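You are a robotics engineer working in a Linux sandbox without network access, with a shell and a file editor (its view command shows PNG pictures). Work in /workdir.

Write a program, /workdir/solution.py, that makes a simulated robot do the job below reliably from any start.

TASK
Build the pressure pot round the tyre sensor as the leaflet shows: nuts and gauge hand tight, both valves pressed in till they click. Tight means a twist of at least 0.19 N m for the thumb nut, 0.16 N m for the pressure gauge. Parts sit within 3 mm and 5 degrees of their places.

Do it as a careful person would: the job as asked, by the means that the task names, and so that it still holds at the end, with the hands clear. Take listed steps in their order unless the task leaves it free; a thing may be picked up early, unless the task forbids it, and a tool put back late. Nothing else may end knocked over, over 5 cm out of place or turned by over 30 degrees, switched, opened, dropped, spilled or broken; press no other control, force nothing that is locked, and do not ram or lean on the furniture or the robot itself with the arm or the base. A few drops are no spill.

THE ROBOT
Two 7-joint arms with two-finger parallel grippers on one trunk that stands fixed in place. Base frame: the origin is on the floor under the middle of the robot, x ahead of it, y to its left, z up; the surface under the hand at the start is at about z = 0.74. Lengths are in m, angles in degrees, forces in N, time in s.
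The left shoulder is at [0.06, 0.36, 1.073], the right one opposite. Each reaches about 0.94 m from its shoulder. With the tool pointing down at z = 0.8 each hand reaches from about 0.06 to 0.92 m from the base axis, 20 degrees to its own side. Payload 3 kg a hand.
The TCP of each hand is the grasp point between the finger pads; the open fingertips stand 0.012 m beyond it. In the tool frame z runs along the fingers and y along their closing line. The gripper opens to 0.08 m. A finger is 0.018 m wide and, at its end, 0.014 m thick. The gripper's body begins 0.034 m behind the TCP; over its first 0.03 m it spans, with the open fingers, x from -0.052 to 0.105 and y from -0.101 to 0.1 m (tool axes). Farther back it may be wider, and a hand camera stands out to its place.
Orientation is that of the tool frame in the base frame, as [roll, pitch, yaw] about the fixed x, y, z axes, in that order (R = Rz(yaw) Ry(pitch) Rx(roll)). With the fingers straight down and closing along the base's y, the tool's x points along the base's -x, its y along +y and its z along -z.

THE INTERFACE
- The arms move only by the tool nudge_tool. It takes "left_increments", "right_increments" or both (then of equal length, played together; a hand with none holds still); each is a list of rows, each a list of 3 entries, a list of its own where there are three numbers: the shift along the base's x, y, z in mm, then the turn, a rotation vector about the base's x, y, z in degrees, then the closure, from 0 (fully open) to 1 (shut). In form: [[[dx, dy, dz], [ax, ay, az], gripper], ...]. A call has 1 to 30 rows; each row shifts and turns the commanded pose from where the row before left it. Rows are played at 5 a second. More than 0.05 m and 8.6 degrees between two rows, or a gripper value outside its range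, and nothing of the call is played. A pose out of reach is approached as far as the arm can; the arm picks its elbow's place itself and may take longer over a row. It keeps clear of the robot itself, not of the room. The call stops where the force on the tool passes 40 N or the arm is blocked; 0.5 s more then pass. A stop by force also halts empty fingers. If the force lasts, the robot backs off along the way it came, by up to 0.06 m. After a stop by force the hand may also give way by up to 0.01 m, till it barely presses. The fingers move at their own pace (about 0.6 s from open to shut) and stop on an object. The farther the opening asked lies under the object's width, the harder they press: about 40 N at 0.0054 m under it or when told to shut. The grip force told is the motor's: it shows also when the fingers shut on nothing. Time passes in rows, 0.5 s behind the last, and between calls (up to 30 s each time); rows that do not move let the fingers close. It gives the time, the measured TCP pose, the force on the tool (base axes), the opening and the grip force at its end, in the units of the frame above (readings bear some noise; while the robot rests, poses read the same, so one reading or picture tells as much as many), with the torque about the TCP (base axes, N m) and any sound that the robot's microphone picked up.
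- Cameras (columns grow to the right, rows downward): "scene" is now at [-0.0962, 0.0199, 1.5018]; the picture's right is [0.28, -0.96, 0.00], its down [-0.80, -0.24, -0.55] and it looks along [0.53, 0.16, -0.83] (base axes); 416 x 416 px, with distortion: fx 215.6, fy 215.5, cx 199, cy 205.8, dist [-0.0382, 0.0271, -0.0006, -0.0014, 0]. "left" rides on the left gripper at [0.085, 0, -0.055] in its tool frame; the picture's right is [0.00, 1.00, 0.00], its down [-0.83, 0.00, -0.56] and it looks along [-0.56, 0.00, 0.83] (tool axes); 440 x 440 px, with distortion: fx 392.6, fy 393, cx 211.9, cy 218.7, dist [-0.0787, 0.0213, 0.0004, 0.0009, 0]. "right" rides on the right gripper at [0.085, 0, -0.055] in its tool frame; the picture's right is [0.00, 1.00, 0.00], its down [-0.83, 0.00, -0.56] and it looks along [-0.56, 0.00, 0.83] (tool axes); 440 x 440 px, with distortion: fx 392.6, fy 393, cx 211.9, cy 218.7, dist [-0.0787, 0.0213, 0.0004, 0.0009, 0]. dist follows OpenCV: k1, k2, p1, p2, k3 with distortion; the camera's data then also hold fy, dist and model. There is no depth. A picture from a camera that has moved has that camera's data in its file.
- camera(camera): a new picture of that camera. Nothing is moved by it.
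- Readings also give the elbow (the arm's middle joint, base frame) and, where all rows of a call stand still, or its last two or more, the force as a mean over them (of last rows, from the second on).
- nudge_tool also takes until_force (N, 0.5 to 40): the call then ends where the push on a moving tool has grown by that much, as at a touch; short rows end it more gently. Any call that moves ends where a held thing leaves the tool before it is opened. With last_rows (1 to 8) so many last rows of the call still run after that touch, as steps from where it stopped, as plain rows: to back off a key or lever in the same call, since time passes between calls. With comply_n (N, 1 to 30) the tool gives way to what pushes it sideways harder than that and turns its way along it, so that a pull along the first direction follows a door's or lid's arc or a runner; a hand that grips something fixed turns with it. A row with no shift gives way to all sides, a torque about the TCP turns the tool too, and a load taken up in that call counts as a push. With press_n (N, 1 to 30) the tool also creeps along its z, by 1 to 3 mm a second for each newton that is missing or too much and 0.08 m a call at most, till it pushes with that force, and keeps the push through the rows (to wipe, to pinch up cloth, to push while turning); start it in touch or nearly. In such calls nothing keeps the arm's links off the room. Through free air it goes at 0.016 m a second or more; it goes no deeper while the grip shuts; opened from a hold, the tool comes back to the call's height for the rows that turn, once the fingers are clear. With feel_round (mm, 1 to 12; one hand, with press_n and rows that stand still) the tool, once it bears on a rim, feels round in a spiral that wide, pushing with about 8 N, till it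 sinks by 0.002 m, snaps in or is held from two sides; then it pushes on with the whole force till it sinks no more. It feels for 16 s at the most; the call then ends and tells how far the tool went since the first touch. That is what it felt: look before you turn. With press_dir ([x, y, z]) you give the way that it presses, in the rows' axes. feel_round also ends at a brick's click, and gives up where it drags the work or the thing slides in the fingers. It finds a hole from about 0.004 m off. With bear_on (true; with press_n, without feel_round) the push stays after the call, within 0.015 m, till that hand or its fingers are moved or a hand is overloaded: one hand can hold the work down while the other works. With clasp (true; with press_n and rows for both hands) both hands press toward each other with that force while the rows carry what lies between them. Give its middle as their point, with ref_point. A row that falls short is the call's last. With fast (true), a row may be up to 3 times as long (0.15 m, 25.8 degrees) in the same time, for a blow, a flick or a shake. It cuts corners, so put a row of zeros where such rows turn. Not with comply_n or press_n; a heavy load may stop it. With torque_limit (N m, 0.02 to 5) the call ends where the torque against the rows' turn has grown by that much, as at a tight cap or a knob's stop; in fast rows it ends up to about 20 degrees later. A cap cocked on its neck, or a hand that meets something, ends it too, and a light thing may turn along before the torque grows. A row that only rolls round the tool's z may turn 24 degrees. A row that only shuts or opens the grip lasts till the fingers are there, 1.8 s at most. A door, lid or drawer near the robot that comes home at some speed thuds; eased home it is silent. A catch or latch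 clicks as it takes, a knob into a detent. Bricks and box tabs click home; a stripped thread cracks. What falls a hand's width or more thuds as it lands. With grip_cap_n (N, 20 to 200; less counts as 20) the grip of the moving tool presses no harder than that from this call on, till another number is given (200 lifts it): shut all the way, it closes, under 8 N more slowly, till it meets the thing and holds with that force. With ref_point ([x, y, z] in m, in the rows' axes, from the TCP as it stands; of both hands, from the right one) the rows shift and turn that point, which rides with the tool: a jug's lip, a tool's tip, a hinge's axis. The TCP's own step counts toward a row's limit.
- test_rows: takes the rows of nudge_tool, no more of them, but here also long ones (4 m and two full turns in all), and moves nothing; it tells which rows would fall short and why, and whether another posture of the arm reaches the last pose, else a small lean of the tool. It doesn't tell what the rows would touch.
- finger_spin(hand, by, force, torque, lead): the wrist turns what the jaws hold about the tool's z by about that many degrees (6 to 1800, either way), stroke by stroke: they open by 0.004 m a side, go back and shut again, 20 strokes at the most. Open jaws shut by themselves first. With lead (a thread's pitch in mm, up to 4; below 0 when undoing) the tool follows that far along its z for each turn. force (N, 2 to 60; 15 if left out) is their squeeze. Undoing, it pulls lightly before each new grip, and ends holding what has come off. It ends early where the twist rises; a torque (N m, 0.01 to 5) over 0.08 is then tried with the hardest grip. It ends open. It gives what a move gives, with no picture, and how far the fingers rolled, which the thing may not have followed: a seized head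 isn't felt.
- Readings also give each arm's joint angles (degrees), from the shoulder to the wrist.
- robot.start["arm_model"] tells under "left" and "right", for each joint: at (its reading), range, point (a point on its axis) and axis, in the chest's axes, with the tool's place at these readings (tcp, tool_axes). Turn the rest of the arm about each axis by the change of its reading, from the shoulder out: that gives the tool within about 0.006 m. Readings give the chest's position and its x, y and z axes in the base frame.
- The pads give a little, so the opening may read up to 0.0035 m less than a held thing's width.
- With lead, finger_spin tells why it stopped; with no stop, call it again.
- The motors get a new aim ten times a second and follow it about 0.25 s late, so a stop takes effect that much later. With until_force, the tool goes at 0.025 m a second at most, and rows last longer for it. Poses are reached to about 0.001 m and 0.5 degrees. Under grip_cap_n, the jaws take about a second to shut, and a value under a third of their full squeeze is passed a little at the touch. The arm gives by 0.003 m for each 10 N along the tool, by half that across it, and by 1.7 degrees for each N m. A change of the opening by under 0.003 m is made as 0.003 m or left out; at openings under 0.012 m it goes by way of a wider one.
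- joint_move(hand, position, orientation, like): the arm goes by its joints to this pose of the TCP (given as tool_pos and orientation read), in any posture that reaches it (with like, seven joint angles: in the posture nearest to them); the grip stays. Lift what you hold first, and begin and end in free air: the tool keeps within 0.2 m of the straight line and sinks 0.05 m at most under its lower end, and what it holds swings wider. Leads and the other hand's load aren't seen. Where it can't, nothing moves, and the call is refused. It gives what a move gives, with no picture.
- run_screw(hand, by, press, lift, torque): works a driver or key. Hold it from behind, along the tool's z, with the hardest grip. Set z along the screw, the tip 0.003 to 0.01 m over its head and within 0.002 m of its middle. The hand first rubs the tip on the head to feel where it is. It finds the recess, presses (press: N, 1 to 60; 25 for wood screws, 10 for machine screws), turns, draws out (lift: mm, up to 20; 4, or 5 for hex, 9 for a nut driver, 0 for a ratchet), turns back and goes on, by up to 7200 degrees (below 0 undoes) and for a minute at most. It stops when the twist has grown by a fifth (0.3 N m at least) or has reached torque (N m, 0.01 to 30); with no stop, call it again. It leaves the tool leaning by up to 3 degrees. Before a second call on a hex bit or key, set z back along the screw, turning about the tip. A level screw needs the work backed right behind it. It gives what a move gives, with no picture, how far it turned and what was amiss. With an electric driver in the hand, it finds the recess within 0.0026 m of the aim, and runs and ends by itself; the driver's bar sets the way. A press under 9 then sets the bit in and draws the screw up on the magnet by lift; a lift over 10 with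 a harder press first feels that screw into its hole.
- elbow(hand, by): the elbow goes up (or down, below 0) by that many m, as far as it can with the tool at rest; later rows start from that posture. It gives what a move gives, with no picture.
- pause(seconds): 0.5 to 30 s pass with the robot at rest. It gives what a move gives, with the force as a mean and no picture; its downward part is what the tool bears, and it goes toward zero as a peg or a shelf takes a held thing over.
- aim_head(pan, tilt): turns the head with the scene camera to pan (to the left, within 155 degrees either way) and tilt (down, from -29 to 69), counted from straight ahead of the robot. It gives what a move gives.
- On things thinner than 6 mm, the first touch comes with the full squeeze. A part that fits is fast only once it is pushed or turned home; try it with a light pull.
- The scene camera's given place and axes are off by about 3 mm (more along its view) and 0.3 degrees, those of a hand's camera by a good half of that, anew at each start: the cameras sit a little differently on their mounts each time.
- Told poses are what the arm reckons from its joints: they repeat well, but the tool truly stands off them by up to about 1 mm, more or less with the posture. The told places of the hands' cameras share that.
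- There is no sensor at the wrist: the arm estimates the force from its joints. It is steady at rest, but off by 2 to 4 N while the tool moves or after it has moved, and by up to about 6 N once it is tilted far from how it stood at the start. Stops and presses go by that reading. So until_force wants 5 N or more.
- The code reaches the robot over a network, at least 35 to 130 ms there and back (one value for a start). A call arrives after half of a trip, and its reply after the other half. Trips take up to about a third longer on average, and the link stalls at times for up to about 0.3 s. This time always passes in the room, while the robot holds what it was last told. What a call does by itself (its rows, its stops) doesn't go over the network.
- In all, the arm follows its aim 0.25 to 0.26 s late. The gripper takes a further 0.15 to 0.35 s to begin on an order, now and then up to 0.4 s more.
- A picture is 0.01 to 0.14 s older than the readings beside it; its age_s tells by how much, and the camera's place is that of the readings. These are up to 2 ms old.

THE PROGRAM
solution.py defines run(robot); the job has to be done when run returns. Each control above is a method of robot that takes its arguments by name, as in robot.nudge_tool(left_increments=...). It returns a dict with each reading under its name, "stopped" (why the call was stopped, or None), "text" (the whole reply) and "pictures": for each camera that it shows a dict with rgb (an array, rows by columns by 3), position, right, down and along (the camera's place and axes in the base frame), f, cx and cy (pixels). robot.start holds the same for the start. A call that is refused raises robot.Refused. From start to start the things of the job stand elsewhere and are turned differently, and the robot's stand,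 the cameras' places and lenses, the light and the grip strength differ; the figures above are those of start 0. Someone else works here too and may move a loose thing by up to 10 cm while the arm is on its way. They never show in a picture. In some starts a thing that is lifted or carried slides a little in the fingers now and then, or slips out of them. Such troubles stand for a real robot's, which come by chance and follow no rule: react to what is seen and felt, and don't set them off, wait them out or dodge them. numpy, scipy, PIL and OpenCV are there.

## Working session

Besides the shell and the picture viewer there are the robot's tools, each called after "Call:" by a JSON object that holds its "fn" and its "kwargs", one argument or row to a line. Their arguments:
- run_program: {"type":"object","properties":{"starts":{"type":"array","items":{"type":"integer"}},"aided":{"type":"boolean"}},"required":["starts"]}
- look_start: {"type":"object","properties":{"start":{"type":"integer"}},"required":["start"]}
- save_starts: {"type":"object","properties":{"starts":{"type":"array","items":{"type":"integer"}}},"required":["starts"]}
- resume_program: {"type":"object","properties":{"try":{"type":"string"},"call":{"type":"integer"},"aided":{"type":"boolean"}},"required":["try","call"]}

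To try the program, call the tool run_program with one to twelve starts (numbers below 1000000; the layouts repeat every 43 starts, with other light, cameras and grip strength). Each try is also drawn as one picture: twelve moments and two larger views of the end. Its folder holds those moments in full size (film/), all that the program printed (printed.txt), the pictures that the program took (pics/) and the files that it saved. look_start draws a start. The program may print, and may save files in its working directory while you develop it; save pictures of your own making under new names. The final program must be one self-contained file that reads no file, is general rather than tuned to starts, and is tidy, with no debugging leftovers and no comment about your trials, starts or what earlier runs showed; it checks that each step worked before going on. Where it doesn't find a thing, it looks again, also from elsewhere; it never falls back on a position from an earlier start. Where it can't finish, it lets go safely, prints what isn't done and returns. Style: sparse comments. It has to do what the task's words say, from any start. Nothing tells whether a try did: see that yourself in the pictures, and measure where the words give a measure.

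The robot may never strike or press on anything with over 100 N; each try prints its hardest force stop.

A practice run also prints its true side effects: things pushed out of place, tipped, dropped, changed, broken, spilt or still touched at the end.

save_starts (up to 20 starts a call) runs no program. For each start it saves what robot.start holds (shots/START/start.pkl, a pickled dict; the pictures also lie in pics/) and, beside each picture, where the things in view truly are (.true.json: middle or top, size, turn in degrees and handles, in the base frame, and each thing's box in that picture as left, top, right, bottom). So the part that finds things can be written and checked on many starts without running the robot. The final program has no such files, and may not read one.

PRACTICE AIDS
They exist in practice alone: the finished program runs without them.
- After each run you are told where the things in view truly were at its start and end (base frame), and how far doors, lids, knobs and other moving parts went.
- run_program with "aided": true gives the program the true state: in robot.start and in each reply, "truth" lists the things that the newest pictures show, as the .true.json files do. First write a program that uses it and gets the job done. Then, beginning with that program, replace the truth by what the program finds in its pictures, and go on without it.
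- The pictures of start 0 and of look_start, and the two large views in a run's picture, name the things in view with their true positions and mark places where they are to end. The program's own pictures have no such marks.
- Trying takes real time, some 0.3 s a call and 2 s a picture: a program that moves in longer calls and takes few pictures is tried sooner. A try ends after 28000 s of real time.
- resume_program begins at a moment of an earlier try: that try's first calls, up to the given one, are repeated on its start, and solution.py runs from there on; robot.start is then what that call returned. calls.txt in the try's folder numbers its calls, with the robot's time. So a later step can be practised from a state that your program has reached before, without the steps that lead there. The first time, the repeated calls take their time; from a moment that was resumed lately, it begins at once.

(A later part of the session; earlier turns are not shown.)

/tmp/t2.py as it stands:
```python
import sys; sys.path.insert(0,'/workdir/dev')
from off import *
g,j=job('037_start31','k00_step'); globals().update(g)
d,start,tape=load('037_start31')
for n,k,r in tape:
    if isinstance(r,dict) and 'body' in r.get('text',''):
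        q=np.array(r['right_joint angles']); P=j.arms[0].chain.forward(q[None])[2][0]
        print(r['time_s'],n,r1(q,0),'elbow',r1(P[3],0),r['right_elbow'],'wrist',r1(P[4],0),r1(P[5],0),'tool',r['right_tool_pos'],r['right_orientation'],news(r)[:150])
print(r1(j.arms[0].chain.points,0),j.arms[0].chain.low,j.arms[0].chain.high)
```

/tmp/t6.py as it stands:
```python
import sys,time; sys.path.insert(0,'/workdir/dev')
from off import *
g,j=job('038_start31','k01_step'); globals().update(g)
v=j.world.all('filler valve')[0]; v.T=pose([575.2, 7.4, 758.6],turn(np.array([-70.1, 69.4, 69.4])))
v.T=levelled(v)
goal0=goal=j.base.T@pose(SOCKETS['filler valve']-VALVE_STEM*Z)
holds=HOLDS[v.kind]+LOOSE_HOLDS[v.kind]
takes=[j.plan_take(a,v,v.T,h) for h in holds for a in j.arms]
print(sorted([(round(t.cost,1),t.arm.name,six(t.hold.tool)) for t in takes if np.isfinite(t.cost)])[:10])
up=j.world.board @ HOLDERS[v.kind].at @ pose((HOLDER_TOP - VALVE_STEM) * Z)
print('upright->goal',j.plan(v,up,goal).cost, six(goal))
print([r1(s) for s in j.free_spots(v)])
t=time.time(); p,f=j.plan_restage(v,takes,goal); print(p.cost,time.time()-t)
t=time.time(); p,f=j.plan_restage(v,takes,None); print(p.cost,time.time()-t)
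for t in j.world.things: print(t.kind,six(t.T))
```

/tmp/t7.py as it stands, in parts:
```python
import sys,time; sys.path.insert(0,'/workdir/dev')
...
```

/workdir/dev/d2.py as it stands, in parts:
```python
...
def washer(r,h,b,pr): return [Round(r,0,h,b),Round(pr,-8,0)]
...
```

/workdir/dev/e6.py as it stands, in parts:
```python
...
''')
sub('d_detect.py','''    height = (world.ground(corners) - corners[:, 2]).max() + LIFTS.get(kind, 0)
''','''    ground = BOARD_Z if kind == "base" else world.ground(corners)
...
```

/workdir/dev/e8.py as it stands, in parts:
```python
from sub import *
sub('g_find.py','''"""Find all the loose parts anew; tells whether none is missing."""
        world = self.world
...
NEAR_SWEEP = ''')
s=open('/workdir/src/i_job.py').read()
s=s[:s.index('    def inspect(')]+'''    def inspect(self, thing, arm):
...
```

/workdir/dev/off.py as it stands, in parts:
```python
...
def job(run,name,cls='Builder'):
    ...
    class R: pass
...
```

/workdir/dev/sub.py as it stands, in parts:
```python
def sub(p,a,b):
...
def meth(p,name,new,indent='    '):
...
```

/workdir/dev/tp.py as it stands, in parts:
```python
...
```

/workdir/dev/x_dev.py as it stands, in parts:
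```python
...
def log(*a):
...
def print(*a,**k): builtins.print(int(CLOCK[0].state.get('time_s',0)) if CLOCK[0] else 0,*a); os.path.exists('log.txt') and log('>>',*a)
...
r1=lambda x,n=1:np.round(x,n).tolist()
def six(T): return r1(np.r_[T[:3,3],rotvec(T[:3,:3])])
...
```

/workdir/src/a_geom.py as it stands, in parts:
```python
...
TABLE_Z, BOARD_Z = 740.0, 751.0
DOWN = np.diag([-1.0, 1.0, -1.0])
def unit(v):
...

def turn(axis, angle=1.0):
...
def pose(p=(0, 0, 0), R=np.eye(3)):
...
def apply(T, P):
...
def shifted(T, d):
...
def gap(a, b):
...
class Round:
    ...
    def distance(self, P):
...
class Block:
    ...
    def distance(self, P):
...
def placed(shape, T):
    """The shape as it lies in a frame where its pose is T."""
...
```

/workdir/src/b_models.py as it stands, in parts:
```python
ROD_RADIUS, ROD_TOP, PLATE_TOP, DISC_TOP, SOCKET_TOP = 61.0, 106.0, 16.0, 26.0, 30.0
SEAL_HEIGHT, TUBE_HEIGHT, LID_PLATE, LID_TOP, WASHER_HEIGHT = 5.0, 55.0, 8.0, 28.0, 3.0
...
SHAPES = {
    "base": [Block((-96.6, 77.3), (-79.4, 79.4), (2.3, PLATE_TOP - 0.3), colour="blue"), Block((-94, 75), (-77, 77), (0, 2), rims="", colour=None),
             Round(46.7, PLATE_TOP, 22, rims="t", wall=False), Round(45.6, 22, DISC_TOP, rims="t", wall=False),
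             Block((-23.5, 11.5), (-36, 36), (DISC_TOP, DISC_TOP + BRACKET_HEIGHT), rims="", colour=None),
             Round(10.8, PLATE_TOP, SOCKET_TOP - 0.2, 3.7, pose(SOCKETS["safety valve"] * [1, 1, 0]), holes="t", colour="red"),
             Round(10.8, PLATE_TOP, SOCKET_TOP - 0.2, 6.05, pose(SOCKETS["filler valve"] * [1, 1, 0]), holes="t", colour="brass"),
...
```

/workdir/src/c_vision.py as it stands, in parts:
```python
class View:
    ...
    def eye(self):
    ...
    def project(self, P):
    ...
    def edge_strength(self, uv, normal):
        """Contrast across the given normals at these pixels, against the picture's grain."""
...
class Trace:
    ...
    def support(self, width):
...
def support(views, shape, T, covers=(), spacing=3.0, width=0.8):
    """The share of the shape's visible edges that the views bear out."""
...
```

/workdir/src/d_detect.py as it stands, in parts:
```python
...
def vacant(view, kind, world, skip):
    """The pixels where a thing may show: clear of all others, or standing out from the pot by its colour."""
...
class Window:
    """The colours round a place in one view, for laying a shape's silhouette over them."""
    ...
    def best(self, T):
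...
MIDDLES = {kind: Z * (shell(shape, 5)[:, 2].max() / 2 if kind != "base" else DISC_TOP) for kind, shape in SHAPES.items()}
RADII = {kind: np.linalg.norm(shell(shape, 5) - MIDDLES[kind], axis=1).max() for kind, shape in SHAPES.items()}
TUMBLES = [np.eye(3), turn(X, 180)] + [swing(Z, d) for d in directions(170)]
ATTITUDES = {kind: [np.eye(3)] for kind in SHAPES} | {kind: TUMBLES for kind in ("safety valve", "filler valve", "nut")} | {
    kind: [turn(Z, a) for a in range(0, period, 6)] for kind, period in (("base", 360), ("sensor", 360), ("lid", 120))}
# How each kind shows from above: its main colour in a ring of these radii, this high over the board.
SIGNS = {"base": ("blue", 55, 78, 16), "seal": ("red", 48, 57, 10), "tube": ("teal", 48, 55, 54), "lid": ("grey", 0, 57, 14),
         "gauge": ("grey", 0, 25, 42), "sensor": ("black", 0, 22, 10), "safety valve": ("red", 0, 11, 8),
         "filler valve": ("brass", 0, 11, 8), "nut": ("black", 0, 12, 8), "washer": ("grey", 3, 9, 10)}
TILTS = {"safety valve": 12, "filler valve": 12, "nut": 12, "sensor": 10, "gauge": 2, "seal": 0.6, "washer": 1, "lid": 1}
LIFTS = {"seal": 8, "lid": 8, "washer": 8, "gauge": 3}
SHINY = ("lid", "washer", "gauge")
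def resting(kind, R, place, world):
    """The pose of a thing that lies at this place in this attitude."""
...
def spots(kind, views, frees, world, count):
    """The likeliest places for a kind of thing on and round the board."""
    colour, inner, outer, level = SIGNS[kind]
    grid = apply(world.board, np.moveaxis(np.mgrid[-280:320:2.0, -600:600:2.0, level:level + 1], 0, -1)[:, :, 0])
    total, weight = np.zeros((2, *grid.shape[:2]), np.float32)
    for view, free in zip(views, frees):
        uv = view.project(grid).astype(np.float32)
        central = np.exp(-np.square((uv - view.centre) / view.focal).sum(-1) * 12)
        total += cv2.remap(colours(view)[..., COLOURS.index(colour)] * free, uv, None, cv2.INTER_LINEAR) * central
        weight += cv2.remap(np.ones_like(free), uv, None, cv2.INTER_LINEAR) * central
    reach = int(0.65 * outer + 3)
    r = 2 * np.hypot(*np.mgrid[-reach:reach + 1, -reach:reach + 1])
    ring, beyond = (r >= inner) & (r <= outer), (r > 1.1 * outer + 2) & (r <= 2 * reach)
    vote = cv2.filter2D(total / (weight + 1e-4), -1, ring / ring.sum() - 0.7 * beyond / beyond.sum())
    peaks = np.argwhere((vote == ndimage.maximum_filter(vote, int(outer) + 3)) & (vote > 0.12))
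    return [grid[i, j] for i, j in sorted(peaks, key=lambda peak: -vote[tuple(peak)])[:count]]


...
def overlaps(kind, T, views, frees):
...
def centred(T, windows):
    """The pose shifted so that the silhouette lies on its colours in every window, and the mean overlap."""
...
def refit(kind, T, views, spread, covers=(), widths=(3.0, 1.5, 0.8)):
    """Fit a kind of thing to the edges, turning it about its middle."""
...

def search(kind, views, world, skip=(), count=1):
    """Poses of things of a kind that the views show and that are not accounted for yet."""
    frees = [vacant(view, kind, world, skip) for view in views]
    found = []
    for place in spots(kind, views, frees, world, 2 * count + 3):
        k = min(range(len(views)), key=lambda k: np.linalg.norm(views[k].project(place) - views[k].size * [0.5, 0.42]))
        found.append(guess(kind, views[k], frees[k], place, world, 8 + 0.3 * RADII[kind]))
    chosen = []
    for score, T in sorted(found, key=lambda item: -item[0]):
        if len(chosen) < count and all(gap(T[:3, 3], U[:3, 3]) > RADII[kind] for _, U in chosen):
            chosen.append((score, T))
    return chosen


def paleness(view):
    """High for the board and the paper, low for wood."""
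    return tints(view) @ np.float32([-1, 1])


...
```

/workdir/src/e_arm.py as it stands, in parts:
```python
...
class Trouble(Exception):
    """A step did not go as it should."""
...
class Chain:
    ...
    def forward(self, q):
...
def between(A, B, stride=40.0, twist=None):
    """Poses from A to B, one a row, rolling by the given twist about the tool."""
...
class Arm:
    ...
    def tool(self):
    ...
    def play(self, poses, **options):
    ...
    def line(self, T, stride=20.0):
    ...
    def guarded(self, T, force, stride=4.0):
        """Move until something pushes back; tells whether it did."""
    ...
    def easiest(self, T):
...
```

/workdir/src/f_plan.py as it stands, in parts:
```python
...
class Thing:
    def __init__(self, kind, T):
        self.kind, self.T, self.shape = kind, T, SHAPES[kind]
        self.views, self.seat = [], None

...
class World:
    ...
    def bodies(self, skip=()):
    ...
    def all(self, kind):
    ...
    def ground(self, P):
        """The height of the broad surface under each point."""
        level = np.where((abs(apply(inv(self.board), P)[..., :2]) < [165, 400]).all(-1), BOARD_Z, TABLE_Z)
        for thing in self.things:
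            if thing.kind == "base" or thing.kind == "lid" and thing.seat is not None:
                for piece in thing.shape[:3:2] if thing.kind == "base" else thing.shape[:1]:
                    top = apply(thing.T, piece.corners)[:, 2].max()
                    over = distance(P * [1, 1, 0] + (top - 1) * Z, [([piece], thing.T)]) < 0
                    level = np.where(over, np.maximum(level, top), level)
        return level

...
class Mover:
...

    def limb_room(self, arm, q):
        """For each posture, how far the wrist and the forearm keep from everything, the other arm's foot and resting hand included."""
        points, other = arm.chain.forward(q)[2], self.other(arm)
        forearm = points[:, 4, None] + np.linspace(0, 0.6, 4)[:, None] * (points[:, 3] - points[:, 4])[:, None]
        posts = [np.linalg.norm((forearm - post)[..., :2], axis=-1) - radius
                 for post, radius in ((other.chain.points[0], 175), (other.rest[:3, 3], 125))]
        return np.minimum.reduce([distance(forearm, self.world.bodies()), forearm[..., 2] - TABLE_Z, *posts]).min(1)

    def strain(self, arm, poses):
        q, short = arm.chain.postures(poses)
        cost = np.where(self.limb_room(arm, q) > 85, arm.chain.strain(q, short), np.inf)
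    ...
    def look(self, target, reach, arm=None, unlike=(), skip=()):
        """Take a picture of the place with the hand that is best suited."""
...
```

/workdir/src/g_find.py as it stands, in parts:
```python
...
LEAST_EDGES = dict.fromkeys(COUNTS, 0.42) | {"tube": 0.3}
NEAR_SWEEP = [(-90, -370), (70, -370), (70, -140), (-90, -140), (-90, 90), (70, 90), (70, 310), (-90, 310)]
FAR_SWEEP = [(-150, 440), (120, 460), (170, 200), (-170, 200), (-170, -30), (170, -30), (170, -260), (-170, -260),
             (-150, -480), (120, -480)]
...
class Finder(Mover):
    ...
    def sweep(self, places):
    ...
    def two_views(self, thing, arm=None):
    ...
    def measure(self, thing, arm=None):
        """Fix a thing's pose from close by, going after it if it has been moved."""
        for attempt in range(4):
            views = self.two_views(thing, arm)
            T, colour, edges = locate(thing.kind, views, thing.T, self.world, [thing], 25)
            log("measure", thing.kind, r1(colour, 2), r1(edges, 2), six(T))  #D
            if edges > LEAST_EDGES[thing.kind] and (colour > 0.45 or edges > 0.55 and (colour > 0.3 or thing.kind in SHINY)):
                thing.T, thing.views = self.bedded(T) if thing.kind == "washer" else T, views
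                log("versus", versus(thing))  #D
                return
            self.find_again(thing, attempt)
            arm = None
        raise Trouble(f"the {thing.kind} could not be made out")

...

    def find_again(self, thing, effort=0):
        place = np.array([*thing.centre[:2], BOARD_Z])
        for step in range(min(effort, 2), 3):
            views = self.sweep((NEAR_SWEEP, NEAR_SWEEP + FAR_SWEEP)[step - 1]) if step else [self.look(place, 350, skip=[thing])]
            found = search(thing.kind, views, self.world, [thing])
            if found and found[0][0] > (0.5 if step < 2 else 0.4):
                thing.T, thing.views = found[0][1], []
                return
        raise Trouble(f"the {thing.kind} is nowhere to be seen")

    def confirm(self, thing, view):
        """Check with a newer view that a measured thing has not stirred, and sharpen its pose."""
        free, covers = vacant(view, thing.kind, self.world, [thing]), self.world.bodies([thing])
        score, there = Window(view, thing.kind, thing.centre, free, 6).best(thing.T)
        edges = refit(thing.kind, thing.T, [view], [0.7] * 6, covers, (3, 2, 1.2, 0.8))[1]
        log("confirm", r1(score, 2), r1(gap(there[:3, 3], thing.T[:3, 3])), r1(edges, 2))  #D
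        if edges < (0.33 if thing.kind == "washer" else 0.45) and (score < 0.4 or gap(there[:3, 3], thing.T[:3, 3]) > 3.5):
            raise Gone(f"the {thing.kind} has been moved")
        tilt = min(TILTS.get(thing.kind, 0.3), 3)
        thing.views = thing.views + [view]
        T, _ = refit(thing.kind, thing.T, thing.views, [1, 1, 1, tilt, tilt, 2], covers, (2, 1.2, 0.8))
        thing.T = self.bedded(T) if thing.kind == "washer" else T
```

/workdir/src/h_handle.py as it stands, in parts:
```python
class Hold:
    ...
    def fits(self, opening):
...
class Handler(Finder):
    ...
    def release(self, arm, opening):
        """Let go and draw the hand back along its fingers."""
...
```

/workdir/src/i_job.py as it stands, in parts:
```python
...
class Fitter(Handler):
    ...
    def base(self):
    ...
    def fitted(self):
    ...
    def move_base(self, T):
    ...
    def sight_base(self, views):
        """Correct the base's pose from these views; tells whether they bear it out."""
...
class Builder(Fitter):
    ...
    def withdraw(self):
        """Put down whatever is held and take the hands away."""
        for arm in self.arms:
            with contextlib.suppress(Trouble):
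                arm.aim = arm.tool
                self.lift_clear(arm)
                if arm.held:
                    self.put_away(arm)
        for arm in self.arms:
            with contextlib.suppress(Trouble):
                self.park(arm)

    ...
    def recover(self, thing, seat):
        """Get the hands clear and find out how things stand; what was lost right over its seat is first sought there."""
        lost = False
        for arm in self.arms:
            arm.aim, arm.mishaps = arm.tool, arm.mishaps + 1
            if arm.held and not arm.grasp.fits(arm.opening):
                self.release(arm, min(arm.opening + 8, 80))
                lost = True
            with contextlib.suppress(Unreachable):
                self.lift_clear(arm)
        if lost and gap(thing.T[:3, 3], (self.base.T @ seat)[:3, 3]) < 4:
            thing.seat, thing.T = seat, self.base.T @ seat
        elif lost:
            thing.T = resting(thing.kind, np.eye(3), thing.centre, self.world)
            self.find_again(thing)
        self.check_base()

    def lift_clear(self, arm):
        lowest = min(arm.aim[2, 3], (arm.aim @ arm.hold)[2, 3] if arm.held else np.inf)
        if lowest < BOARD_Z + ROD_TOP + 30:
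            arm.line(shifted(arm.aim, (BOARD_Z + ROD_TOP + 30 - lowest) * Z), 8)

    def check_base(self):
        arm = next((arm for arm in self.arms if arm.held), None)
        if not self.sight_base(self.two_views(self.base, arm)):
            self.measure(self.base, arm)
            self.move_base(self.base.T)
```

```bash
cd /workdir/dev; sed -n 44,84p ../runs/040_start37/log.txt | cut -c1-200; python3 tp.py 040_start37 293 352 | cut -c1-330; cat > /tmp/lr.py <<'E'
from off import *
g,j=job('040_start37','k02_step')
globals().update(g)
a=j.arms[0]
print(a.chain.points.round(), a.chain.tool[:3,3])
for T in (pose((363,310,900),DOWN),pose((363,310,780),DOWN)):
    q=a.easiest(T); print(q.round(), a.chain.forward(q[None])[2][0].round(), j.limb_room(a,q[None]))
E
OFFLINE=1 PYTHONPATH=. python3 /tmp/lr.py
```

```text
 289 heard snap
 289 push 2 16.6 6 [0.3, -0.0, 2.0] [1.8, -1.4, 13.9]
 293 STEP 2 sensor
 306 short [-9.8, -2.6, 1.5, -2.7, 5.1, 4.0] None
 306 short [-9.8, -2.7, 1.5, -2.7, 5.1, 4.1] None
 307 short [-9.8, -2.7, 1.6, -2.7, 5.1, 4.1] None
 307 >> sensor: the right hand did not get there: None
 307 TROUBLE follow < travel < look < two_views < measure
 308 short [-0.1, -1.6, 31.0, 0.0, 0.0, -0.0] None
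 318 base 0.77 [-0.1, -0.1, 0.3, -0.0, 0.1, 0.0]
 334 measure sensor 0.69 0.65 [369.8, 312.7, 751.2, 0.6, -0.3, -149.8]
 334 versus TRUE d=[16.7, 8.7, -0.4] tilt 0/0 yaw 120.0 z 0.764
 338 confirm 0.51 1.8 0.65
 349 fetched right 5.9 open 66.0 [7.5, 0.0, 19.0, 180.0, -0.0, 0.0]
 350 short [-157.5, -157.4, -25.5, -0.3, 0.5, 150.1] None
 350 >> sensor: the right hand did not get there: None
 350 TROUBLE follow < travel < bring < put_sensor < see_through
 351 short [-0.4, 0.5, 68.4, -0.0, 0.0, 0.0] None
 352 short [155.9, 58.5, 221.2, 18.2, -30.8, -57.8] None
 352 >> sensor: the right hand did not get there: None
 352 TROUBLE follow < travel < look < two_views < check_base
 353 short [-0.2, 0.5, 68.3, -0.0, 0.0, 0.0] None
 354 short [19.6, 214.6, 116.7, 0.4, -21.8, 0.3] None
 354 >> sensor: the right hand did not get there: None
 354 TROUBLE follow < travel < look < two_views < check_base
 355 short [-0.2, 0.5, 68.3, -0.0, 0.0, 0.0] None
 356 short [156.4, -56.4, 221.5, 27.0, -26.8, -86.8] None
 356 >> sensor: the right hand did not get there: None
 356 TROUBLE follow < travel < look < two_views < check_base
 357 short [-0.2, 0.5, 68.3, -0.0, 0.0, 0.0] None
 358 short [-199.3, 55.7, -18.1, -26.4, -26.2, 86.8] None
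 358 >> sensor: the right hand did not get there: None
 358 TROUBLE follow < travel < look < two_views < check_base
 359 short [-0.3, 0.6, 68.3, -0.0, 0.0, 0.0] None
 365 base 0.62 [0.3, -0.5, -0.3, 0.0, -0.0, -0.1]
 373 grip 0.58 [0.3, -0.1, -0.2, 0.2, -0.7, -0.1] 66.0
 389 jump [-4.0, -60.0, -12.0, 164.0, -11.0, 76.0, -7.0] [-3.0, -60.0, -13.0, 164.0, -12.0, 76.0, -7.0] [0.1, 0.2, -0.1, 0.1, -0.2, 0.3] 
 396 measure sensor 0.76 0.62 [395.8, -25.0, 750.9, -0.2, -0.5, 30.4]
 396 versus TRUE d=[-15.3, -9.0, -0.7] tilt 0/0 yaw -60.0 z 0.764
 401 confirm 0.69 1.8 0.69
 413 >> sensor: the sensor slipped out of the fingers
293.2 nudge_ l (1, [0.0, 0.0, 0.0], [0.0, 0.0, 0.0], 80.0)  [440.6, 206.1, 857.7] F [0.7, -0.9, 0.3] Tz -0.07 w 79.6 0.0 
299.1 nudge_ l (24, [-81.0, 233.9, 222.1], [-0.0, -0.0, 195.0], 80.0)  [358.5, 439.5, 1081.4] F [0.2, -2.3, 0.0] Tz -0.18 w 79.6 0.1 
303.8 nudge_ r (20, [43.2, 733.2, -228.3], [10.0, 34.0, -28.0], 80.0)  [403.8, 292.5, 851.2] F [-0.6, -1.1, 1.7] Tz -0.32 w 80.1 0.2 
303.8 camera right
306.1 nudge_ r (7, [-59.1, 19.6, 5.0], [-11.0, -39.0, 28.0], 80.0)  [353.9, 310.2, 856.1] F [-0.3, -1.7, 0.9] Tz -0.12 w 80.1 0.0 right hand out of reach, approached as far as the arm can: row 7 (row 7: the arm would meet the other arm; short by 0.009 m and 7.0 degrees)
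306.9 nudge_ r (3, [-9.9, 2.6, 0.6], [-3.0, -5.0, 4.0], 80.0)  [353.9, 310.1, 856.1] F [-0.3, -1.8, 0.9] Tz -0.11 w 80.1 0.0 right hand out of reach, approached as far as the arm can: row 1 (row 1: the arm would meet the other arm; short by 0.003 m and 2.0 degrees)
307.8 nudge_ r (3, [-9.9, 2.7, 0.6], [-3.0, -5.0, 4.0], 80.0)  [353.9, 310.1, 856.0] F [-0.4, -1.8, 0.9] Tz -0.12 w 80.1 0.1 right hand out of reach, approached as far as the arm can: row 1 (row 1: the arm would meet the other arm; short by 0.003 m and 2.0 degrees)
308.6 nudge_ r (4, [0.0, 0.0, 31.0], [0.0, -0.0, -0.0], 80.0)  [353.9, 310.1, 856.0] F [-0.3, -1.7, 0.8] Tz -0.11 w 80.1 0.1 right hand out of reach, approached as far as the arm can: row 1 (row 1: the arm would meet the other arm; short by 0.008 m and 0.0 degrees)
313.6 nudge_ r (20, [6.1, -750.1, 224.0], [-3.0, -0.0, 4.0], 80.0)  [359.4, -440.1, 1079.1] F [1.3, 1.0, 0.0] Tz -0.13 w 80.1 0.1 
316.4 nudge_ l (10, [199.3, -288.1, -147.7], [0.0, 34.0, 0.0], 80.0)  [557.5, 151.2, 932.6] F [-0.3, -1.8, 0.1] Tz -0.11 w 79.6 0.1 
316.4 camera left
318.8 nudge_ l (7, [-98.2, -34.2, -10.5], [10.0, -39.0, 28.0], 80.0)  [459.7, 117.3, 923.0] F [1.0, -0.4, 0.2] Tz -0.08 w 79.6 0.1 
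318.8 camera left
322.9 nudge_ l (10, [-99.8, 323.3, 156.9], [-1.0, 5.0, -30.0], 80.0)  [359.9, 440.0, 1079.4] F [0.4, -2.0, 0.4] Tz -0.03 w 79.6 0.0 
328.3 nudge_ r (20, [43.2, 733.2, -228.3], [10.0, 34.0, -28.0], 80.0)  [404.2, 293.8, 852.6] F [-0.5, -1.3, 0.6] Tz -0.27 w 80.1 0.0 
328.3 camera right
334.7 nudge_ r (23, [-21.4, -2.2, 5.0], [28.0, -54.0, 139.0], 80.0)  [382.3, 292.0, 857.2] F [-0.7, 0.0, 1.4] Tz -0.11 w 80.1 0.0 
334.7 camera right
338.5 nudge_ r (11, [-18.9, 18.0, -41.6], [-6.0, 0.0, -90.0], 80.0)  [363.7, 309.7, 815.6] F [0.8, 0.2, -0.4] Tz -0.07 w 80.1 0.0 
338.5 camera right
339.9 nudge_ r (1, [0.0, 0.0, 0.0], [0.0, 0.0, 0.0], 79.2)  [363.7, 309.7, 815.5] F [0.9, 0.3, -0.6] Tz -0.08 w 80.1 0.0 
340.7 nudge_ r (1, [0.2, 0.0, -8.4], [0.0, 0.0, -0.0], 79.2)  [364.3, 309.9, 806.7] F [0.6, 0.1, 0.4] Tz -0.09 w 80.1 0.0 
343.2 nudge_ r (9, [0.0, -0.0, -33.0], [-0.0, -0.0, 0.0], 79.2) {'until_force': 9} [364.3, 309.7, 773.4] F [-0.3, 0.2, -0.1] Tz -0.17 w 80.1 0.0 
344.6 nudge_ r (4, [0.0, -0.0, -4.0], [-0.0, 0.0, -0.0], 79.2) {'until_force': 9} [364.4, 309.9, 769.5] F [-0.2, 0.0, 0.7] Tz -0.11 w 80.1 0.1 
345.5 nudge_ r (1, [-0.9, -0.6, 0.2], [0.0, -0.0, 0.0], 79.2)  [363.3, 309.8, 769.5] F [-0.2, -0.1, 0.1] Tz -0.1 w 80.1 0.0 
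346.3 nudge_ r (1, [-0.2, -0.5, 0.2], [0.0, 0.0, 0.0], 79.2)  [363.6, 308.7, 769.6] F [-0.4, 0.6, 0.2] Tz -0.12 w 80.1 0.0 
348.1 nudge_ r (1, [0.0, 0.0, 0.0], [0.0, 0.0, 0.0], 0.0) {'grip_cap_n': 200} [363.5, 308.8, 769.6] F [-0.6, 0.5, 0.2] Tz -0.12 w 66.0 31.7 
349.5 nudge_ r (4, [0.0, 0.0, 30.0], [-0.0, -0.0, 0.0], 0.0)  [363.0, 308.3, 799.9] F [0.9, 0.1, -1.1] Tz -0.11 w 66.0 31.7 
350.8 nudge_ r (27, [158.2, -157.0, 12.7], [-0.0, 0.0, 150.0], 0.0)  [362.8, 308.4, 837.9] F [0.3, 0.6, -2.1] Tz -0.21 w 66.0 32.5 right hand out of reach, approached as far as the arm can: row 2 (row 2: the arm would meet the other arm; short by 0.013 m and 0.0 degrees)
351.6 nudge_ r (9, [0.0, 0.0, 68.0], [-0.0, -0.0, 0.0], 0.0)  [362.9, 308.5, 837.5] F [0.3, 0.6, -2.2] Tz -0.23 w 66.0 31.7 right hand out of reach, approached as far as the arm can: row 1 (row 1: the arm would meet the other arm; short by 0.008 m and 0.0 degrees)Traceback (most recent call last):
  File "/tmp/lr.py", line 2, in <module>
    g,j=job('040_start37','k02_step')
        ~~~^^^^^^^^^^^^^^^^^^^^^^^^^^
  File "/workdir/dev/off.py", line 5, in job
    g={}; src='\n\n'.join(open(f).read() for f in sorted(glob.glob('/workdir/src/*.py'))+['/workdir/dev/x_dev.py']); exec(compile(src,'src','exec'),g)
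                                                                                                                     ~~~~^^^^^^^^^^^^^^^^^^^^^^^^^^^^^
  File "src", line 6, in <module>
ModuleNotFoundError: No module named 'cv2'
```

```bash
cd /workdir/dev; echo $PYTHONPATH; OFFLINE=1 PYTHONPATH=.:$PYTHONPATH python3 /tmp/lr.py; diff <(grep -A8 "def limb_room" ../runs/040_start37/solution.py) <(grep -A8 "def limb_room" ../src/f_plan.py)
```

```text
0 REPLAY OFF right [-268.6, 283.1, 17.2, -0.0, 0.0, -0.0]
0 REPLAY OFF left [162.5, -132.5, -148.4, 0.1, -0.0, 164.9]
0 [[  60. -360. 1073.]
 [  60. -360. 1073.]
 [ 113. -346. 1384.]
 [ 189. -318. 1370.]
 [ 546. -187. 1270.]
 [ 546. -187. 1270.]
 [ 629. -157. 1163.]] [ 628.76284 -156.94856 1062.8    ]
0 [ 52.  46.  19.  78. -16.  59.  74.] [[  60. -360. 1073.]
 [  60. -360. 1073.]
 [ 199. -182. 1294.]
 [ 212. -123. 1238.]
 [ 338.  226. 1107.]
 [ 338.  226. 1107.]
 [ 363.  310. 1000.]] [90.59838321]
0 [ 55.  57.  14.  76. -16.  49.  74.] [[  60. -360. 1073.]
 [  60. -360. 1073.]
 [ 212. -144. 1246.]
 [ 220.  -96. 1179.]
 [ 338.  225.  987.]
 [ 338.  225.  987.]
 [ 363.  310.  880.]] [90.62187754]
```

```bash
cd /workdir/dev; cat > /tmp/e1.py <<'E'
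from sub import *
meth('f_plan.py','limb_room','''
    def limb_room(self, arm, q):
        """For each posture, how far the wrist and the forearm keep from everything, the other arm's foot and resting hand included."""
        points, other = arm.chain.forward(q)[2], self.other(arm)
        forearm = points[:, 4, None] + np.linspace(0, 0.6, 4)[:, None] * (points[:, 3] - points[:, 4])[:, None]
        posts = [np.linalg.norm((limb - post)[..., :2], axis=-1).min(1) - radius
                 for limb, post, radius in ((forearm, other.chain.points[0], 175), (forearm, other.rest[:3, 3], 125),
                                            (points[:, 6:], other.rest[:3, 3], 125))]
        return np.minimum.reduce([np.minimum(distance(forearm, self.world.bodies()), forearm[..., 2] - TABLE_Z).min(1), *posts])
''')
sub('f_plan.py','else thing.shape[:1]:','else thing.shape[:2]:')
sub('i_job.py','''            arm.aim, arm.mishaps = arm.tool, arm.mishaps + 1
            if arm.held and not arm.grasp.fits(arm.opening):
                self.release(arm, min(arm.opening + 8, 80))
                lost = True
            with contextlib.suppress(Unreachable):
                self.lift_clear(arm)
''','''            arm.aim, arm.mishaps, held = arm.tool, arm.mishaps + 1, arm.held
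            if held and not arm.grasp.fits(arm.opening):
                self.release(arm, min(arm.opening + 8, 80))
            with contextlib.suppress(Unreachable):
                self.lift_clear(arm)
            lost |= held is not arm.held
''')
meth('i_job.py','lift_clear','''
    def lift_clear(self, arm):
        """Raise a hand over the rods; it lets go of a thing that the pot holds on to."""
        start, centre = arm.aim, apply(arm.aim @ arm.hold, MIDDLES[arm.held.kind]) if arm.held else None
        rise = BOARD_Z + ROD_TOP + 30 - min(start[2, 3], (start @ arm.hold)[2, 3] if arm.held else np.inf)
        if rise > 0 and arm.held and gap(centre, self.base.centre) < 110:
            if arm.guarded(shifted(start, rise * Z), 10):
                arm.play(between(arm.aim, start, 4))
                self.release(arm, arm.grasp.width + 7)
        elif rise > 0:
            arm.line(shifted(start, rise * Z), 8)
''')
E
PYTHONPATH=.:$PYTHONPATH python3 /tmp/e1.py; sed -n 74,80p ../src/a_geom.py; sed -n 80,135p ../src/a_geom.py; cat t7.py | head -20; cat t2.py; cat data.py
```

```text
def gap(a, b):
    return float(np.linalg.norm(np.asarray(a)[:2] - np.asarray(b)[:2]))


class Round:
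class Round:
    """A cylinder, bored or not, along the z of its own frame."""

    def __init__(self, r, z0, z1, bore=0.0, at=None, rims="tb", wall=True, holes="tb", arcs=None, colour="grey"):
        self.r, self.z0, self.z1, self.bore = r, z0, z1, bore
        self.at = np.eye(4) if at is None else at
        self.wall, self.arcs, self.colour, self.glass = wall, arcs, colour, colour in ("teal", None)
        ends = {"t": z1, "b": z0}
        self.circles = [(r, ends[e]) for e in rims] + [(bore, ends[e]) for e in holes if bore]
        ring = np.array([heading(a) for a in range(0, 360, 15)])
        self.corners = np.vstack([r * ring + z * Z for z in (z0, z1)])
        self.mouths = [bore * ring + z * Z for z in (z0, z1) if bore]

    def lines(self, eye, step):
        P, D = [np.zeros((0, 3))], [np.zeros((0, 3))]
        for r, z in self.circles:
            a = np.linspace(0, 2 * np.pi, max(12, int(2 * np.pi * r / step)), endpoint=False)
            if self.arcs and r == self.r:
                a = a[self.arcs(np.degrees(a))]
            P.append(np.c_[r * np.cos(a), r * np.sin(a), np.full(len(a), z)])
            D.append(np.c_[-np.sin(a), np.cos(a), np.zeros(len(a))])
        far = np.hypot(eye[0], eye[1])
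        if self.wall and far > self.r:
            n = max(1, int((self.z1 - self.z0) / step))
            z = self.z0 + (np.arange(n) + 0.5) * (self.z1 - self.z0) / n
            for side in (-1, 1):
                a = np.arctan2(eye[1], eye[0]) + side * np.arccos(self.r / far)
                P.append(np.c_[np.full(n, self.r * np.cos(a)), np.full(n, self.r * np.sin(a)), z])
                D.append(np.tile(Z, (n, 1)))
        return np.vstack(P), np.vstack(D)

    def hides(self, P, eye, margin):
        d = eye - P
        dz = np.where(abs(d[:, 2]) < 1e-6, 1e-6, d[:, 2])
        ta, tb = (self.z0 - margin - P[:, 2]) / dz, (self.z1 + margin - P[:, 2]) / dz
        lo, hi = np.maximum(np.minimum(ta, tb), 0), np.minimum(np.maximum(ta, tb), 1)
        p, d = P[:, :2], d[:, :2]
        near = np.clip(-(p * d).sum(1) / ((d * d).sum(1) + 1e-9), lo, np.maximum(lo, hi))
        r_lo, r_hi, r_near = (np.linalg.norm(p + t[:, None] * d, axis=1) for t in (lo, hi, near))
        return (lo < hi) & (r_near < self.r + margin) & (np.maximum(r_lo, r_hi) > self.bore - margin)

    def distance(self, P):
        rho = np.hypot(P[..., 0], P[..., 1])
        dr = np.maximum(rho - self.r, self.bore - rho) if self.bore else rho - self.r
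        dz = np.maximum(P[..., 2] - self.z1, self.z0 - P[..., 2])
        return np.hypot(np.maximum(dr, 0), np.maximum(dz, 0)) + np.minimum(np.maximum(dr, dz), 0)

    def shell(self, step):
        rings = [(self.r, z) for z in np.linspace(self.z0, self.z1, int((self.z1 - self.z0) / step) + 2)]
        rings += [(r, z) for r in np.arange(self.bore, self.r, step) for z in (self.z0, self.z1)]
        P = []
        for r, z in rings:
            a = np.linspace(0, 2 * np.pi, max(8, int(2 * np.pi * r / step)), endpoint=False)
            P.append(np.c_[r * np.cos(a), r * np.sin(a), np.full(len(a), z)])
        return np.vstack(P)

from data import *
A=[a for r in RUNS for a in pickle.load(open(r+'/located.pkl','rb'))]
for kind in SHAPES:
    L=[a for a in A if a[1]==kind]
    if not L: continue
    P=shell(SHAPES[kind],3); mid=(P.min(0)+P.max(0))/2
    E=np.array([np.r_[apply(a[2],mid)-np.array(a[5]['centre'])*1000,angle(a[2][:3,2],Z)-a[5]['tilt'],a[3],a[4],a[7]] for a in L])
    print(kind,len(L),'med',np.round(np.median(E,0),2),'std',np.round(E.std(0)[:4],2),'min',np.round(E[:,4:6].min(0),2))
    for a,e in zip(L,E):
        if np.linalg.norm((e-np.median(E,0))[:3])>2 or abs(e[3])>4: print('    ',a[0],np.round(e,2),a[5]['tilt'])
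from data import *
import time
ORDER=[('base',1),('seal',2),('tube',1),('lid',1),('gauge',1),('sensor',1),('safety valve',1),('filler valve',1),('washer',3),('nut',3)]
def prepare(R):
    B,L,ls=find_furniture(R.scene); S=[v for v in R.views if v.tag=='survey']
    for h in('left','right'):
        tint=board_tint([v for v in S if v.hand==h][0],B)
        R.arms[h].tint=tint
    B2=refine_board(S,B); sup=0
    w=World(); w.board=B2; w.leaflet=B2@inv(B)@L; w.brink=find_brink(S,B2); return w,S,sup
if __name__=='__main__':
  for r in RUNS[int(sys.argv[1])::2]:
    R=Run(r); t0=time.time(); w,S,sup=prepare(R); d=inv(R.board)@w.board
    print(R.start,'board',np.round(d[:2,3],1),round(yaw_of(d[:3,0]),1),round(sup,2),end=' | ')
    for kind,n in ORDER:
        F=search(kind,S,w,count=n+1); o=[]
        for k,(s,T) in enumerate(F):
            th=Thing(kind,T); c=th.centre if kind!='base' else apply(T,[-10,0,0])
            e=min([gap(c,np.array(t['centre'])*1000) for t in R.of(kind)],default=-1)
            if k<n: w.things.append(th); o.append(f'{s:.2f}/{e:.0f}')
            else: o.append(f'({s:.2f}'+(str(np.round(apply(inv(w.board),c)[:2]).astype(int)) if s>.5 else '')+')')
        print(kind[:4],*o,end='; ')
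    print(round(time.time()-t0,1))
import glob,json,sys,pickle,os,numpy as np,cv2
sys.path.insert(0,'/workdir/dev')
def source(skip=()):
    g={}
    for f in sorted(glob.glob('/workdir/src/*.py')):
        if not any(os.path.basename(f).startswith(k) for k in skip): exec(compile(open(f).read(),f,'exec'),g)
    return g
G=source(); globals().update({k:v for k,v in G.items() if not k.startswith('__')})
from lay import things
from mont import mont
RUNS=sorted(glob.glob('/workdir/runs/012_*')+glob.glob('/workdir/runs/013_*'))
KINDS={'pot base':'base','sealed tyre sensor':'sensor','rubber seal':'seal','pot tube':'tube','pot lid':'lid','thumb nut':'nut','pressure gauge':'gauge','filler valve':'filler valve','safety valve':'safety valve','thick washer':'washer'}
def pic(f):
    d=json.load(open(f[:-4]+'.json')); d['rgb']=cv2.imread(f)[...,::-1].copy(); return d
from types import SimpleNamespace as NS
class Run:
    def __init__(s,r):
        s.dir=r; s.start=int(r.split('start')[-1]); s.truth=json.load(open(r+'/truth.json'))
        for t in things(s.start%43):
            if not any(u['name']==t['name'] and np.linalg.norm(np.array(u['centre'])-t['centre'])<.005 for u in s.truth): s.truth.append(t)
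        F=sorted(glob.glob(r+'/pics/*.png')); log=json.load(open(r+'/log.json'))
        s.scene0=View(pic(F[2])); s.scene=View(pic(F[3])); F=F[4:]; assert len(F)==len(log)
        cache=r+'/mounts.pkl'
        if os.path.exists(cache): s.mounts=pickle.load(open(cache,'rb'))
        else:
            s.mounts={}
            for h in('left','right'):
                M=[find_mount(View(pic(f),NS(opening=l[6],mount=MOUNT))) for f,l in zip(F,log) if l[1]==h and l[0]=='survey']
                s.mounts[h]=max(M,key=lambda m:m[1])[0]; s.mounts[h+'all']=M
            pickle.dump(s.mounts,open(cache,'wb'))
        s.views=[]; s.arms={h:NS(opening=79.9,mount=s.mounts[h],tint=None) for h in('left','right')}
        for f,l in zip(F,log):
            v=View(pic(f),s.arms[l[1]]); v.tag=l[0]; v.hand=l[1]; v.file=f; s.views.append(v)
        b=[t for t in s.truth if 'board' in t['name']][0]; s.board=flat(b['centre'][0]*1000,b['centre'][1]*1000,BOARD_Z,b['yaw']+90)
    def of(s,kind): return [t for t in s.truth if KINDS.get(t['name'])==kind]
def bgr(v,gain=1): return np.clip(v.rgb[...,::-1]*gain,0,255).astype(np.uint8)
def overlay(v,shape,T,half=None,size=300,covers=()):
    c=v.project(apply(T,shell(shape,8))); lo,hi=c.min(0),c.max(0); mid=(lo+hi)/2; half=half or max(hi-lo)*.65
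    k=size/(2*half); A=np.array([[k,0,size/2-k*mid[0]],[0,k,size/2-k*mid[1]]])
    im=cv2.warpAffine(v.rgb[...,::-1],A,(size,size),flags=cv2.INTER_CUBIC); im=np.clip(im*110/max(np.median(im),20),0,255).astype(np.uint8).copy()
    for u in Trace(v,shape,T,3,covers,2.5).uv: cv2.circle(im,tuple(np.round((A@np.r_[u,1])*8).astype(int)),6,(0,255,0),-1,cv2.LINE_AA,3)
    return im
```

```bash
cd /workdir/dev; cat > /tmp/e2.py <<'E'
from sub import *
sub('d_detect.py','''# How each kind shows''','''# The attitudes in which a thing may be found after a fall.
UPSETS = ATTITUDES | {"gauge": TUMBLES} | {
    kind: [R for R in TUMBLES if R[2, 2] > -0.05] for kind in ("tube", "seal", "washer")} | {
    kind: ATTITUDES[kind] + [R @ turn(Z, a) for R in TUMBLES for a in spins] for kind, spins in (("lid", (0, 40, 80)), ("sensor", range(0, 360, 30)))}
# How each kind shows''')
sub('d_detect.py','''"gauge": ("grey", 0, 25, 42)''','''"gauge": ("black", 0, 25, 36)''')
sub('d_detect.py','''    total, weight = np.zeros((2, *grid''','''    if kind != "base":
        grid[..., 2] += world.ground(grid) - BOARD_Z
    total, weight = np.zeros((2, *grid''')
meth('d_detect.py','guess','''
def guess(kind, view, free, place, world, slack, attitudes):
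    """The pose near this place whose silhouette suits the colours best, and its overlap."""
    window = Window(view, kind, apply(resting(kind, np.eye(3), place, world), MIDDLES[kind]), free, slack)
    return max((window.best(resting(kind, R, place, world)) for R in attitudes), key=lambda found: found[0])
''',indent='')
meth('d_detect.py','locate','''
def tumbled(kind, views, frees, centre):
    """The likeliest poses of a thing that may lie any way up round this point."""
    middle, windows = MIDDLES[kind], [Window(view, kind, centre, free, 5 + 0.1 * RADII[kind]) for view, free in zip(views, frees)]
    tries = sorted((centred(pose(centre - R @ middle, R), windows) for R in UPSETS[kind]), key=lambda t: -t[1])[:60]
    if RADII[kind] > 30:
        tries = tries[:12]
        for step in (10, 10, 5, 2.5):
            nods = [pose(middle, turn(axis, step)) @ pose(-middle) for axis in (0 * X, X, -X, Y, -Y, Z, -Z)]
            tries = [max((centred(T @ nod, windows) for nod in nods), key=lambda t: t[1]) for T, _ in tries]
    tries.sort(key=lambda t: -t[1] - 2 * support(views, SHAPES[kind], t[0], width=2.0))
    return [T for T, _ in tries[:6]]


def locate(thing, views, world, skip):
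    """The pose of a thing near its last one, with how well its colours and its edges bear it out."""
    kind, frees = thing.kind, [vacant(view, thing.kind, world, skip) for view in views]
    first = guess(kind, views[0], frees[0], thing.centre, world, 25, ATTITUDES[kind])[1]
    T = centred(first, [Window(view, kind, apply(first, MIDDLES[kind]), free, 12) for view, free in zip(views, frees)])[0]
    centre, tilt = apply(T, MIDDLES[kind]), TILTS.get(kind, 0.3)
    starts = [resting(kind, np.eye(3), centre, world) if ATTITUDES[kind] is TUMBLES else T, thing.T]
    if kind in LIFTS:
        ray = first[:3, 3] - views[0].eye
        starts += [first, shifted(first, ray * (world.ground(first[:3, 3]) - first[2, 3]) / ray[2])]
    starts = [(T, tilt) for T in starts]
    if thing.upset and kind != "base" or ATTITUDES[kind] is TUMBLES:
        starts += [(T, 12) for T in tumbled(kind, views, frees, centre)]
    found = []
    for T, play in starts:
        T, share = refit(kind, T, views, [2, 2, 2, play, play, max(play, 4)], world.bodies(skip), (4, 3, 2, 1.2, 0.8))
        colour = overlaps(kind, T, views, frees)
        found.append((np.mean(colour) + 2 * share - 0.12 * (play > tilt), T, max(colour) if kind in SHINY else np.mean(colour), share))
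    return max(found, key=lambda fitted: fitted[0])[1:]
''',indent='')
sub('d_detect.py','def search(kind, views, world, skip=(), count=1):','def search(kind, views, world, skip=(), count=1, attitudes=ATTITUDES):')
sub('d_detect.py','8 + 0.3 * RADII[kind]))','8 + 0.3 * RADII[kind], attitudes[kind]))')
sub('f_plan.py','self.views, self.seat = [], None','self.views, self.seat, self.upset = [], None, False')
sub('g_find.py','locate(thing.kind, views, thing.T, self.world, [thing], 25)','locate(thing, views, self.world, [thing])')
sub('g_find.py','''            if edges > LEAST_EDGES[thing.kind] and (colour > 0.45 or edges > 0.55 and (colour > 0.3 or thing.kind in SHINY)):''',
'''            least = LEAST_EDGES[thing.kind] - 0.07 * (colour > 0.62)
            if edges > least and (colour > 0.45 or edges > 0.55 and (colour > 0.3 or thing.kind in SHINY)):''')
meth('g_find.py','find_again','''
    def find_again(self, thing, effort=0):
        place, thing.upset = np.array([*thing.centre[:2], BOARD_Z]), True
        for step in range(min(effort, 2), 3):
            views = self.sweep((NEAR_SWEEP, NEAR_SWEEP + FAR_SWEEP)[step - 1]) if step else [self.look(place, 350, skip=[thing])]
            for attitudes in (ATTITUDES, UPSETS):
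                found = search(thing.kind, views, self.world, [thing], 1, attitudes)
                log("search", step, [(r1(s, 2), six(T)) for s, T in found])  #D
                if found and found[0][0] > (0.5 if step < 2 else 0.4):
                    thing.T, thing.views = found[0][1], []
                    return
        raise Trouble(f"the {thing.kind} is nowhere to be seen")
''')
E
PYTHONPATH=.:$PYTHONPATH python3 /tmp/e2.py; cat t6.py; grep -n "locate(" ../src/*.py *.py; python3 - <<'E'
from data import *
print({k:round(v,1) for k,v in RADII.items()}, {k:len(v) for k,v in UPSETS.items()})
E
```

```text
from t2 import *
def survey(R):
    f=R.dir+'/world.pkl'; w,S,_=prepare(R)
    if not os.path.exists(f):
        for kind,n in ORDER: w.things+=[Thing(kind,T) for s,T in search(kind,S,w,count=n)]
        pickle.dump([(t.kind,t.T) for t in w.things],open(f,'wb'))
    w.things=[Thing(*a) for a in pickle.load(open(f,'rb'))]; return w,S
def closeups(R,th):
    return [v for v in R.views if v.tag==th.kind and np.linalg.norm(v.project(th.centre)-v.centre)<70]
if __name__=='__main__':
  for r in RUNS[int(sys.argv[1])::2]:
    R=Run(r); w,S=survey(R); b=inv(w.board)@w.brink; out=[]
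    for th in w.things:
        V=closeups(R,th)
        if not V: continue
        t0=time.time(); T,ov,sh=locate(th.kind,V[:2],th.centre,w,[th],10+.2*RADII[th.kind]); th.T=T
        tr=min(R.of(th.kind),key=lambda t:gap(np.array(t['centre'])*1000,th.centre))
        out.append((R.start,th.kind,T,ov,sh,tr,[v.file for v in V],time.time()-t0))
    pickle.dump(out,open(R.dir+'/located.pkl','wb'))
    print(R.start,'brink',b[0,3].round(),round(yaw_of(b[:3,0]),1),flush=True)
../src/d_detect.py:212:def locate(thing, views, world, skip):
../src/g_find.py:81:            T, colour, edges = locate(thing, views, self.world, [thing])
e6.py:19:sub('d_detect.py','def locate(kind, views, place, world, skip, slack):','def locate(kind, views, last, world, skip, slack):')
e6.py:25:sub('g_find.py','locate(thing.kind, views, thing.centre, self.world','locate(thing.kind, views, thing.T, self.world')
t6.py:16:        t0=time.time(); T,ov,sh=locate(th.kind,V[:2],th.centre,w,[th],10+.2*RADII[th.kind]); th.T=T
{'base': np.float64(127.3), 'safety valve': np.float64(21.0), 'filler valve': np.float64(24.1), 'sensor': np.float64(51.2), 'seal': np.float64(56.4), 'tube': np.float64(60.8), 'lid': np.float64(74.2), 'washer': np.float64(8.9), 'nut': np.float64(14.5), 'gauge': np.float64(32.2)} {'base': 60, 'safety valve': 172, 'filler valve': 172, 'sensor': 2124, 'seal': 90, 'tube': 90, 'lid': 536, 'washer': 90, 'nut': 172, 'gauge': 172}
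```

```bash
cd /workdir/dev; cat > /tmp/e3.py <<'E'
from sub import *
sub('d_detect.py','''def paleness(view):''','''def scour(washer, views, place, world):
    """Seek a washer round a place by its edges alone, since it does not stand out from the lid; gives their share and its pose."""
    grid = np.moveaxis(np.mgrid[-130:130:1.25, -130:130:1.25, :1], 0, -1)[:, :, 0] + place
    grid[..., 2] = world.ground(grid) + WASHER_HEIGHT
    rim, vote = washer.shape[0], 0
    for view, radius, spoke in itertools.product(views, (rim.r, rim.bore), map(heading, range(0, 360, 24))):
        uv = view.project(grid + radius * spoke)
        strength = view.edge_strength(uv, unit(view.project(grid + (radius + 0.3) * spoke) - uv))
        vote = vote + np.tanh(strength / (4 * view.grain + 2))
    for other in world.all("washer"):
        vote[np.linalg.norm(grid[..., :2] - other.centre[:2], axis=-1) < 12 * (other is not washer)] = 0
    peaks = sorted(np.argwhere(vote == ndimage.maximum_filter(vote, 7)), key=lambda peak: -vote[tuple(peak)])[:12]
    fits = [refit("washer", pose(grid[i, j] - WASHER_HEIGHT * Z), views, [1, 1, 1, 1, 1, 1], world.bodies([washer])) for i, j in peaks]
    return max(((share, T) for T, share in fits), key=lambda found: found[0])


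def paleness(view):''')
sub('g_find.py','''                    thing.T, thing.views = found[0][1], []
                    return
''','''                    thing.T, thing.views = found[0][1], []
                    return
            if thing.kind == "washer" and self.comb(thing, place if step else self.world.all("base")[0].centre):
                return
''')
sub('g_find.py','''    def confirm(self''','''    def comb(self, washer, place):
        views = [self.look(np.array([*place[:2], BOARD_Z + 45]), 270)]
        views.append(self.look(np.array([*place[:2], BOARD_Z + 45]), 270, unlike=views))
        share, T = scour(washer, views, place, self.world)
        log("comb", r1(share, 2), six(T))  #D
        if share > 0.45:
            washer.T, washer.views = T, []
        return share > 0.45

    def confirm(self''')
meth('i_job.py','check_base','''
    def check_base(self):
        arm = next((arm for arm in self.arms if arm.held), None)
        if not self.sight_base(self.two_views(self.base, arm)):
            self.find_pot(arm)

    def find_pot(self, arm):
        """Go after a base that has been moved, taking it and all that is on it for one thing."""
        base, bare, parts = self.base, self.base.shape, self.fitted
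        SHAPES["base"] = base.shape = bare + [piece for part in parts for piece in placed(part.shape, part.seat)]
        self.world.things = [thing for thing in self.world.things if thing not in parts]
        try:
            self.measure(base, arm)
        finally:
            SHAPES["base"] = base.shape = bare
            self.world.things += parts
            self.move_base(base.T)
''')
E
PYTHONPATH=.:$PYTHONPATH python3 /tmp/e3.py; cat > /tmp/t1.py <<'E'
from off import *
import time
g,j=job('040_start37','k08_step'); globals().update(g)
ts=[t for t in views(g,j,'040_start37') if 780<t<1000]; print(ts)
w=[t for t in j.world.all('washer') if t.seat is None]; print([six(t.T) for t in j.world.all('washer')], six(j.base.T))
for tt in [(ts[0],),(ts[0],ts[1])]+[(a,b) for a,b in zip(ts,ts[1:]) if b-a<6 and a>865][:4]:
    V=views(g,j,'040_start37',*tt); t0=time.time(); s,T=scour(w[0],V,j.base.centre,j.world); print(tt,[round(np.linalg.norm(v.eye-[513,138,861])) for v in V],r1(s,2),six(T),round(time.time()-t0,1))
E
OFFLINE=1 PYTHONPATH=.:$PYTHONPATH python3 /tmp/t1.py
```

```text
0 REPLAY OFF right [-268.6, 283.1, 17.2, -0.0, -0.0, -0.0]
0 REPLAY OFF left [16.1, 148.5, -102.9, -1.3, 4.8, -30.1]
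0 [794.8, 798.2, 800.5, 802.7, 804.9, 811.9, 813.9, 816.1, 818.1, 822.8, 824.6, 826.8, 828.9, 834.5, 836.5, 839.4, 841.4, 843.9, 847.1, 849.2, 851.8, 857.7, 860.0, 863.3, 866.9, 869.1, 871.5, 878.0, 880.5, 884.3, 887.1, 890.0, 895.7, 898.2, 900.5, 903.2, 909.4, 912.2, 915.1, 917.9, 922.6, 925.1, 927.4, 930.2, 935.6, 937.6, 939.8, 941.7, 943.5, 945.9, 948.1, 950.6, 956.9, 959.2, 962.0, 965.0, 967.1, 969.5, 976.8, 979.5, 984.0, 986.4, 989.3, 995.2, 996.9, 999.2]
0 [[484.8, 0.5, 759.0, 0.0, 0.0, 0.0], [484.6, -109.0, 759.0, 0.0, 0.0, 0.0], [579.4, 150.6, 841.5, -0.1, -0.6, 89.9]] [519.0, 151.3, 751.4, 0.2, 0.3, -0.1]
794 (794.8,) [244] 0.65 [514.0, 137.6, 859.9, 0.0, 0.0, -0.0] 0.6
798 (794.8, 798.2) [244, 407] 0.65 [514.0, 137.6, 859.9, 0.0, 0.0, -0.0] 1.1
869 (866.9, 869.1) [369, 537] 0.12 [426.9, 70.3, 751.2, 0.0, 0.0, -0.0] 1.0
871 (869.1, 871.5) [537, 533] 0.0 [389.1, 21.2, 751.0, 0.0, 0.0, 0.0] 0.8
880 (878.0, 880.5) [165, 183] 0.48 [439.1, 96.8, 767.8, -0.0, -0.1, -0.0] 1.0
884 (880.5, 884.3) [183, 128] 0.64 [513.6, 138.2, 860.0, -0.1, 0.1, -0.0] 1.0
```

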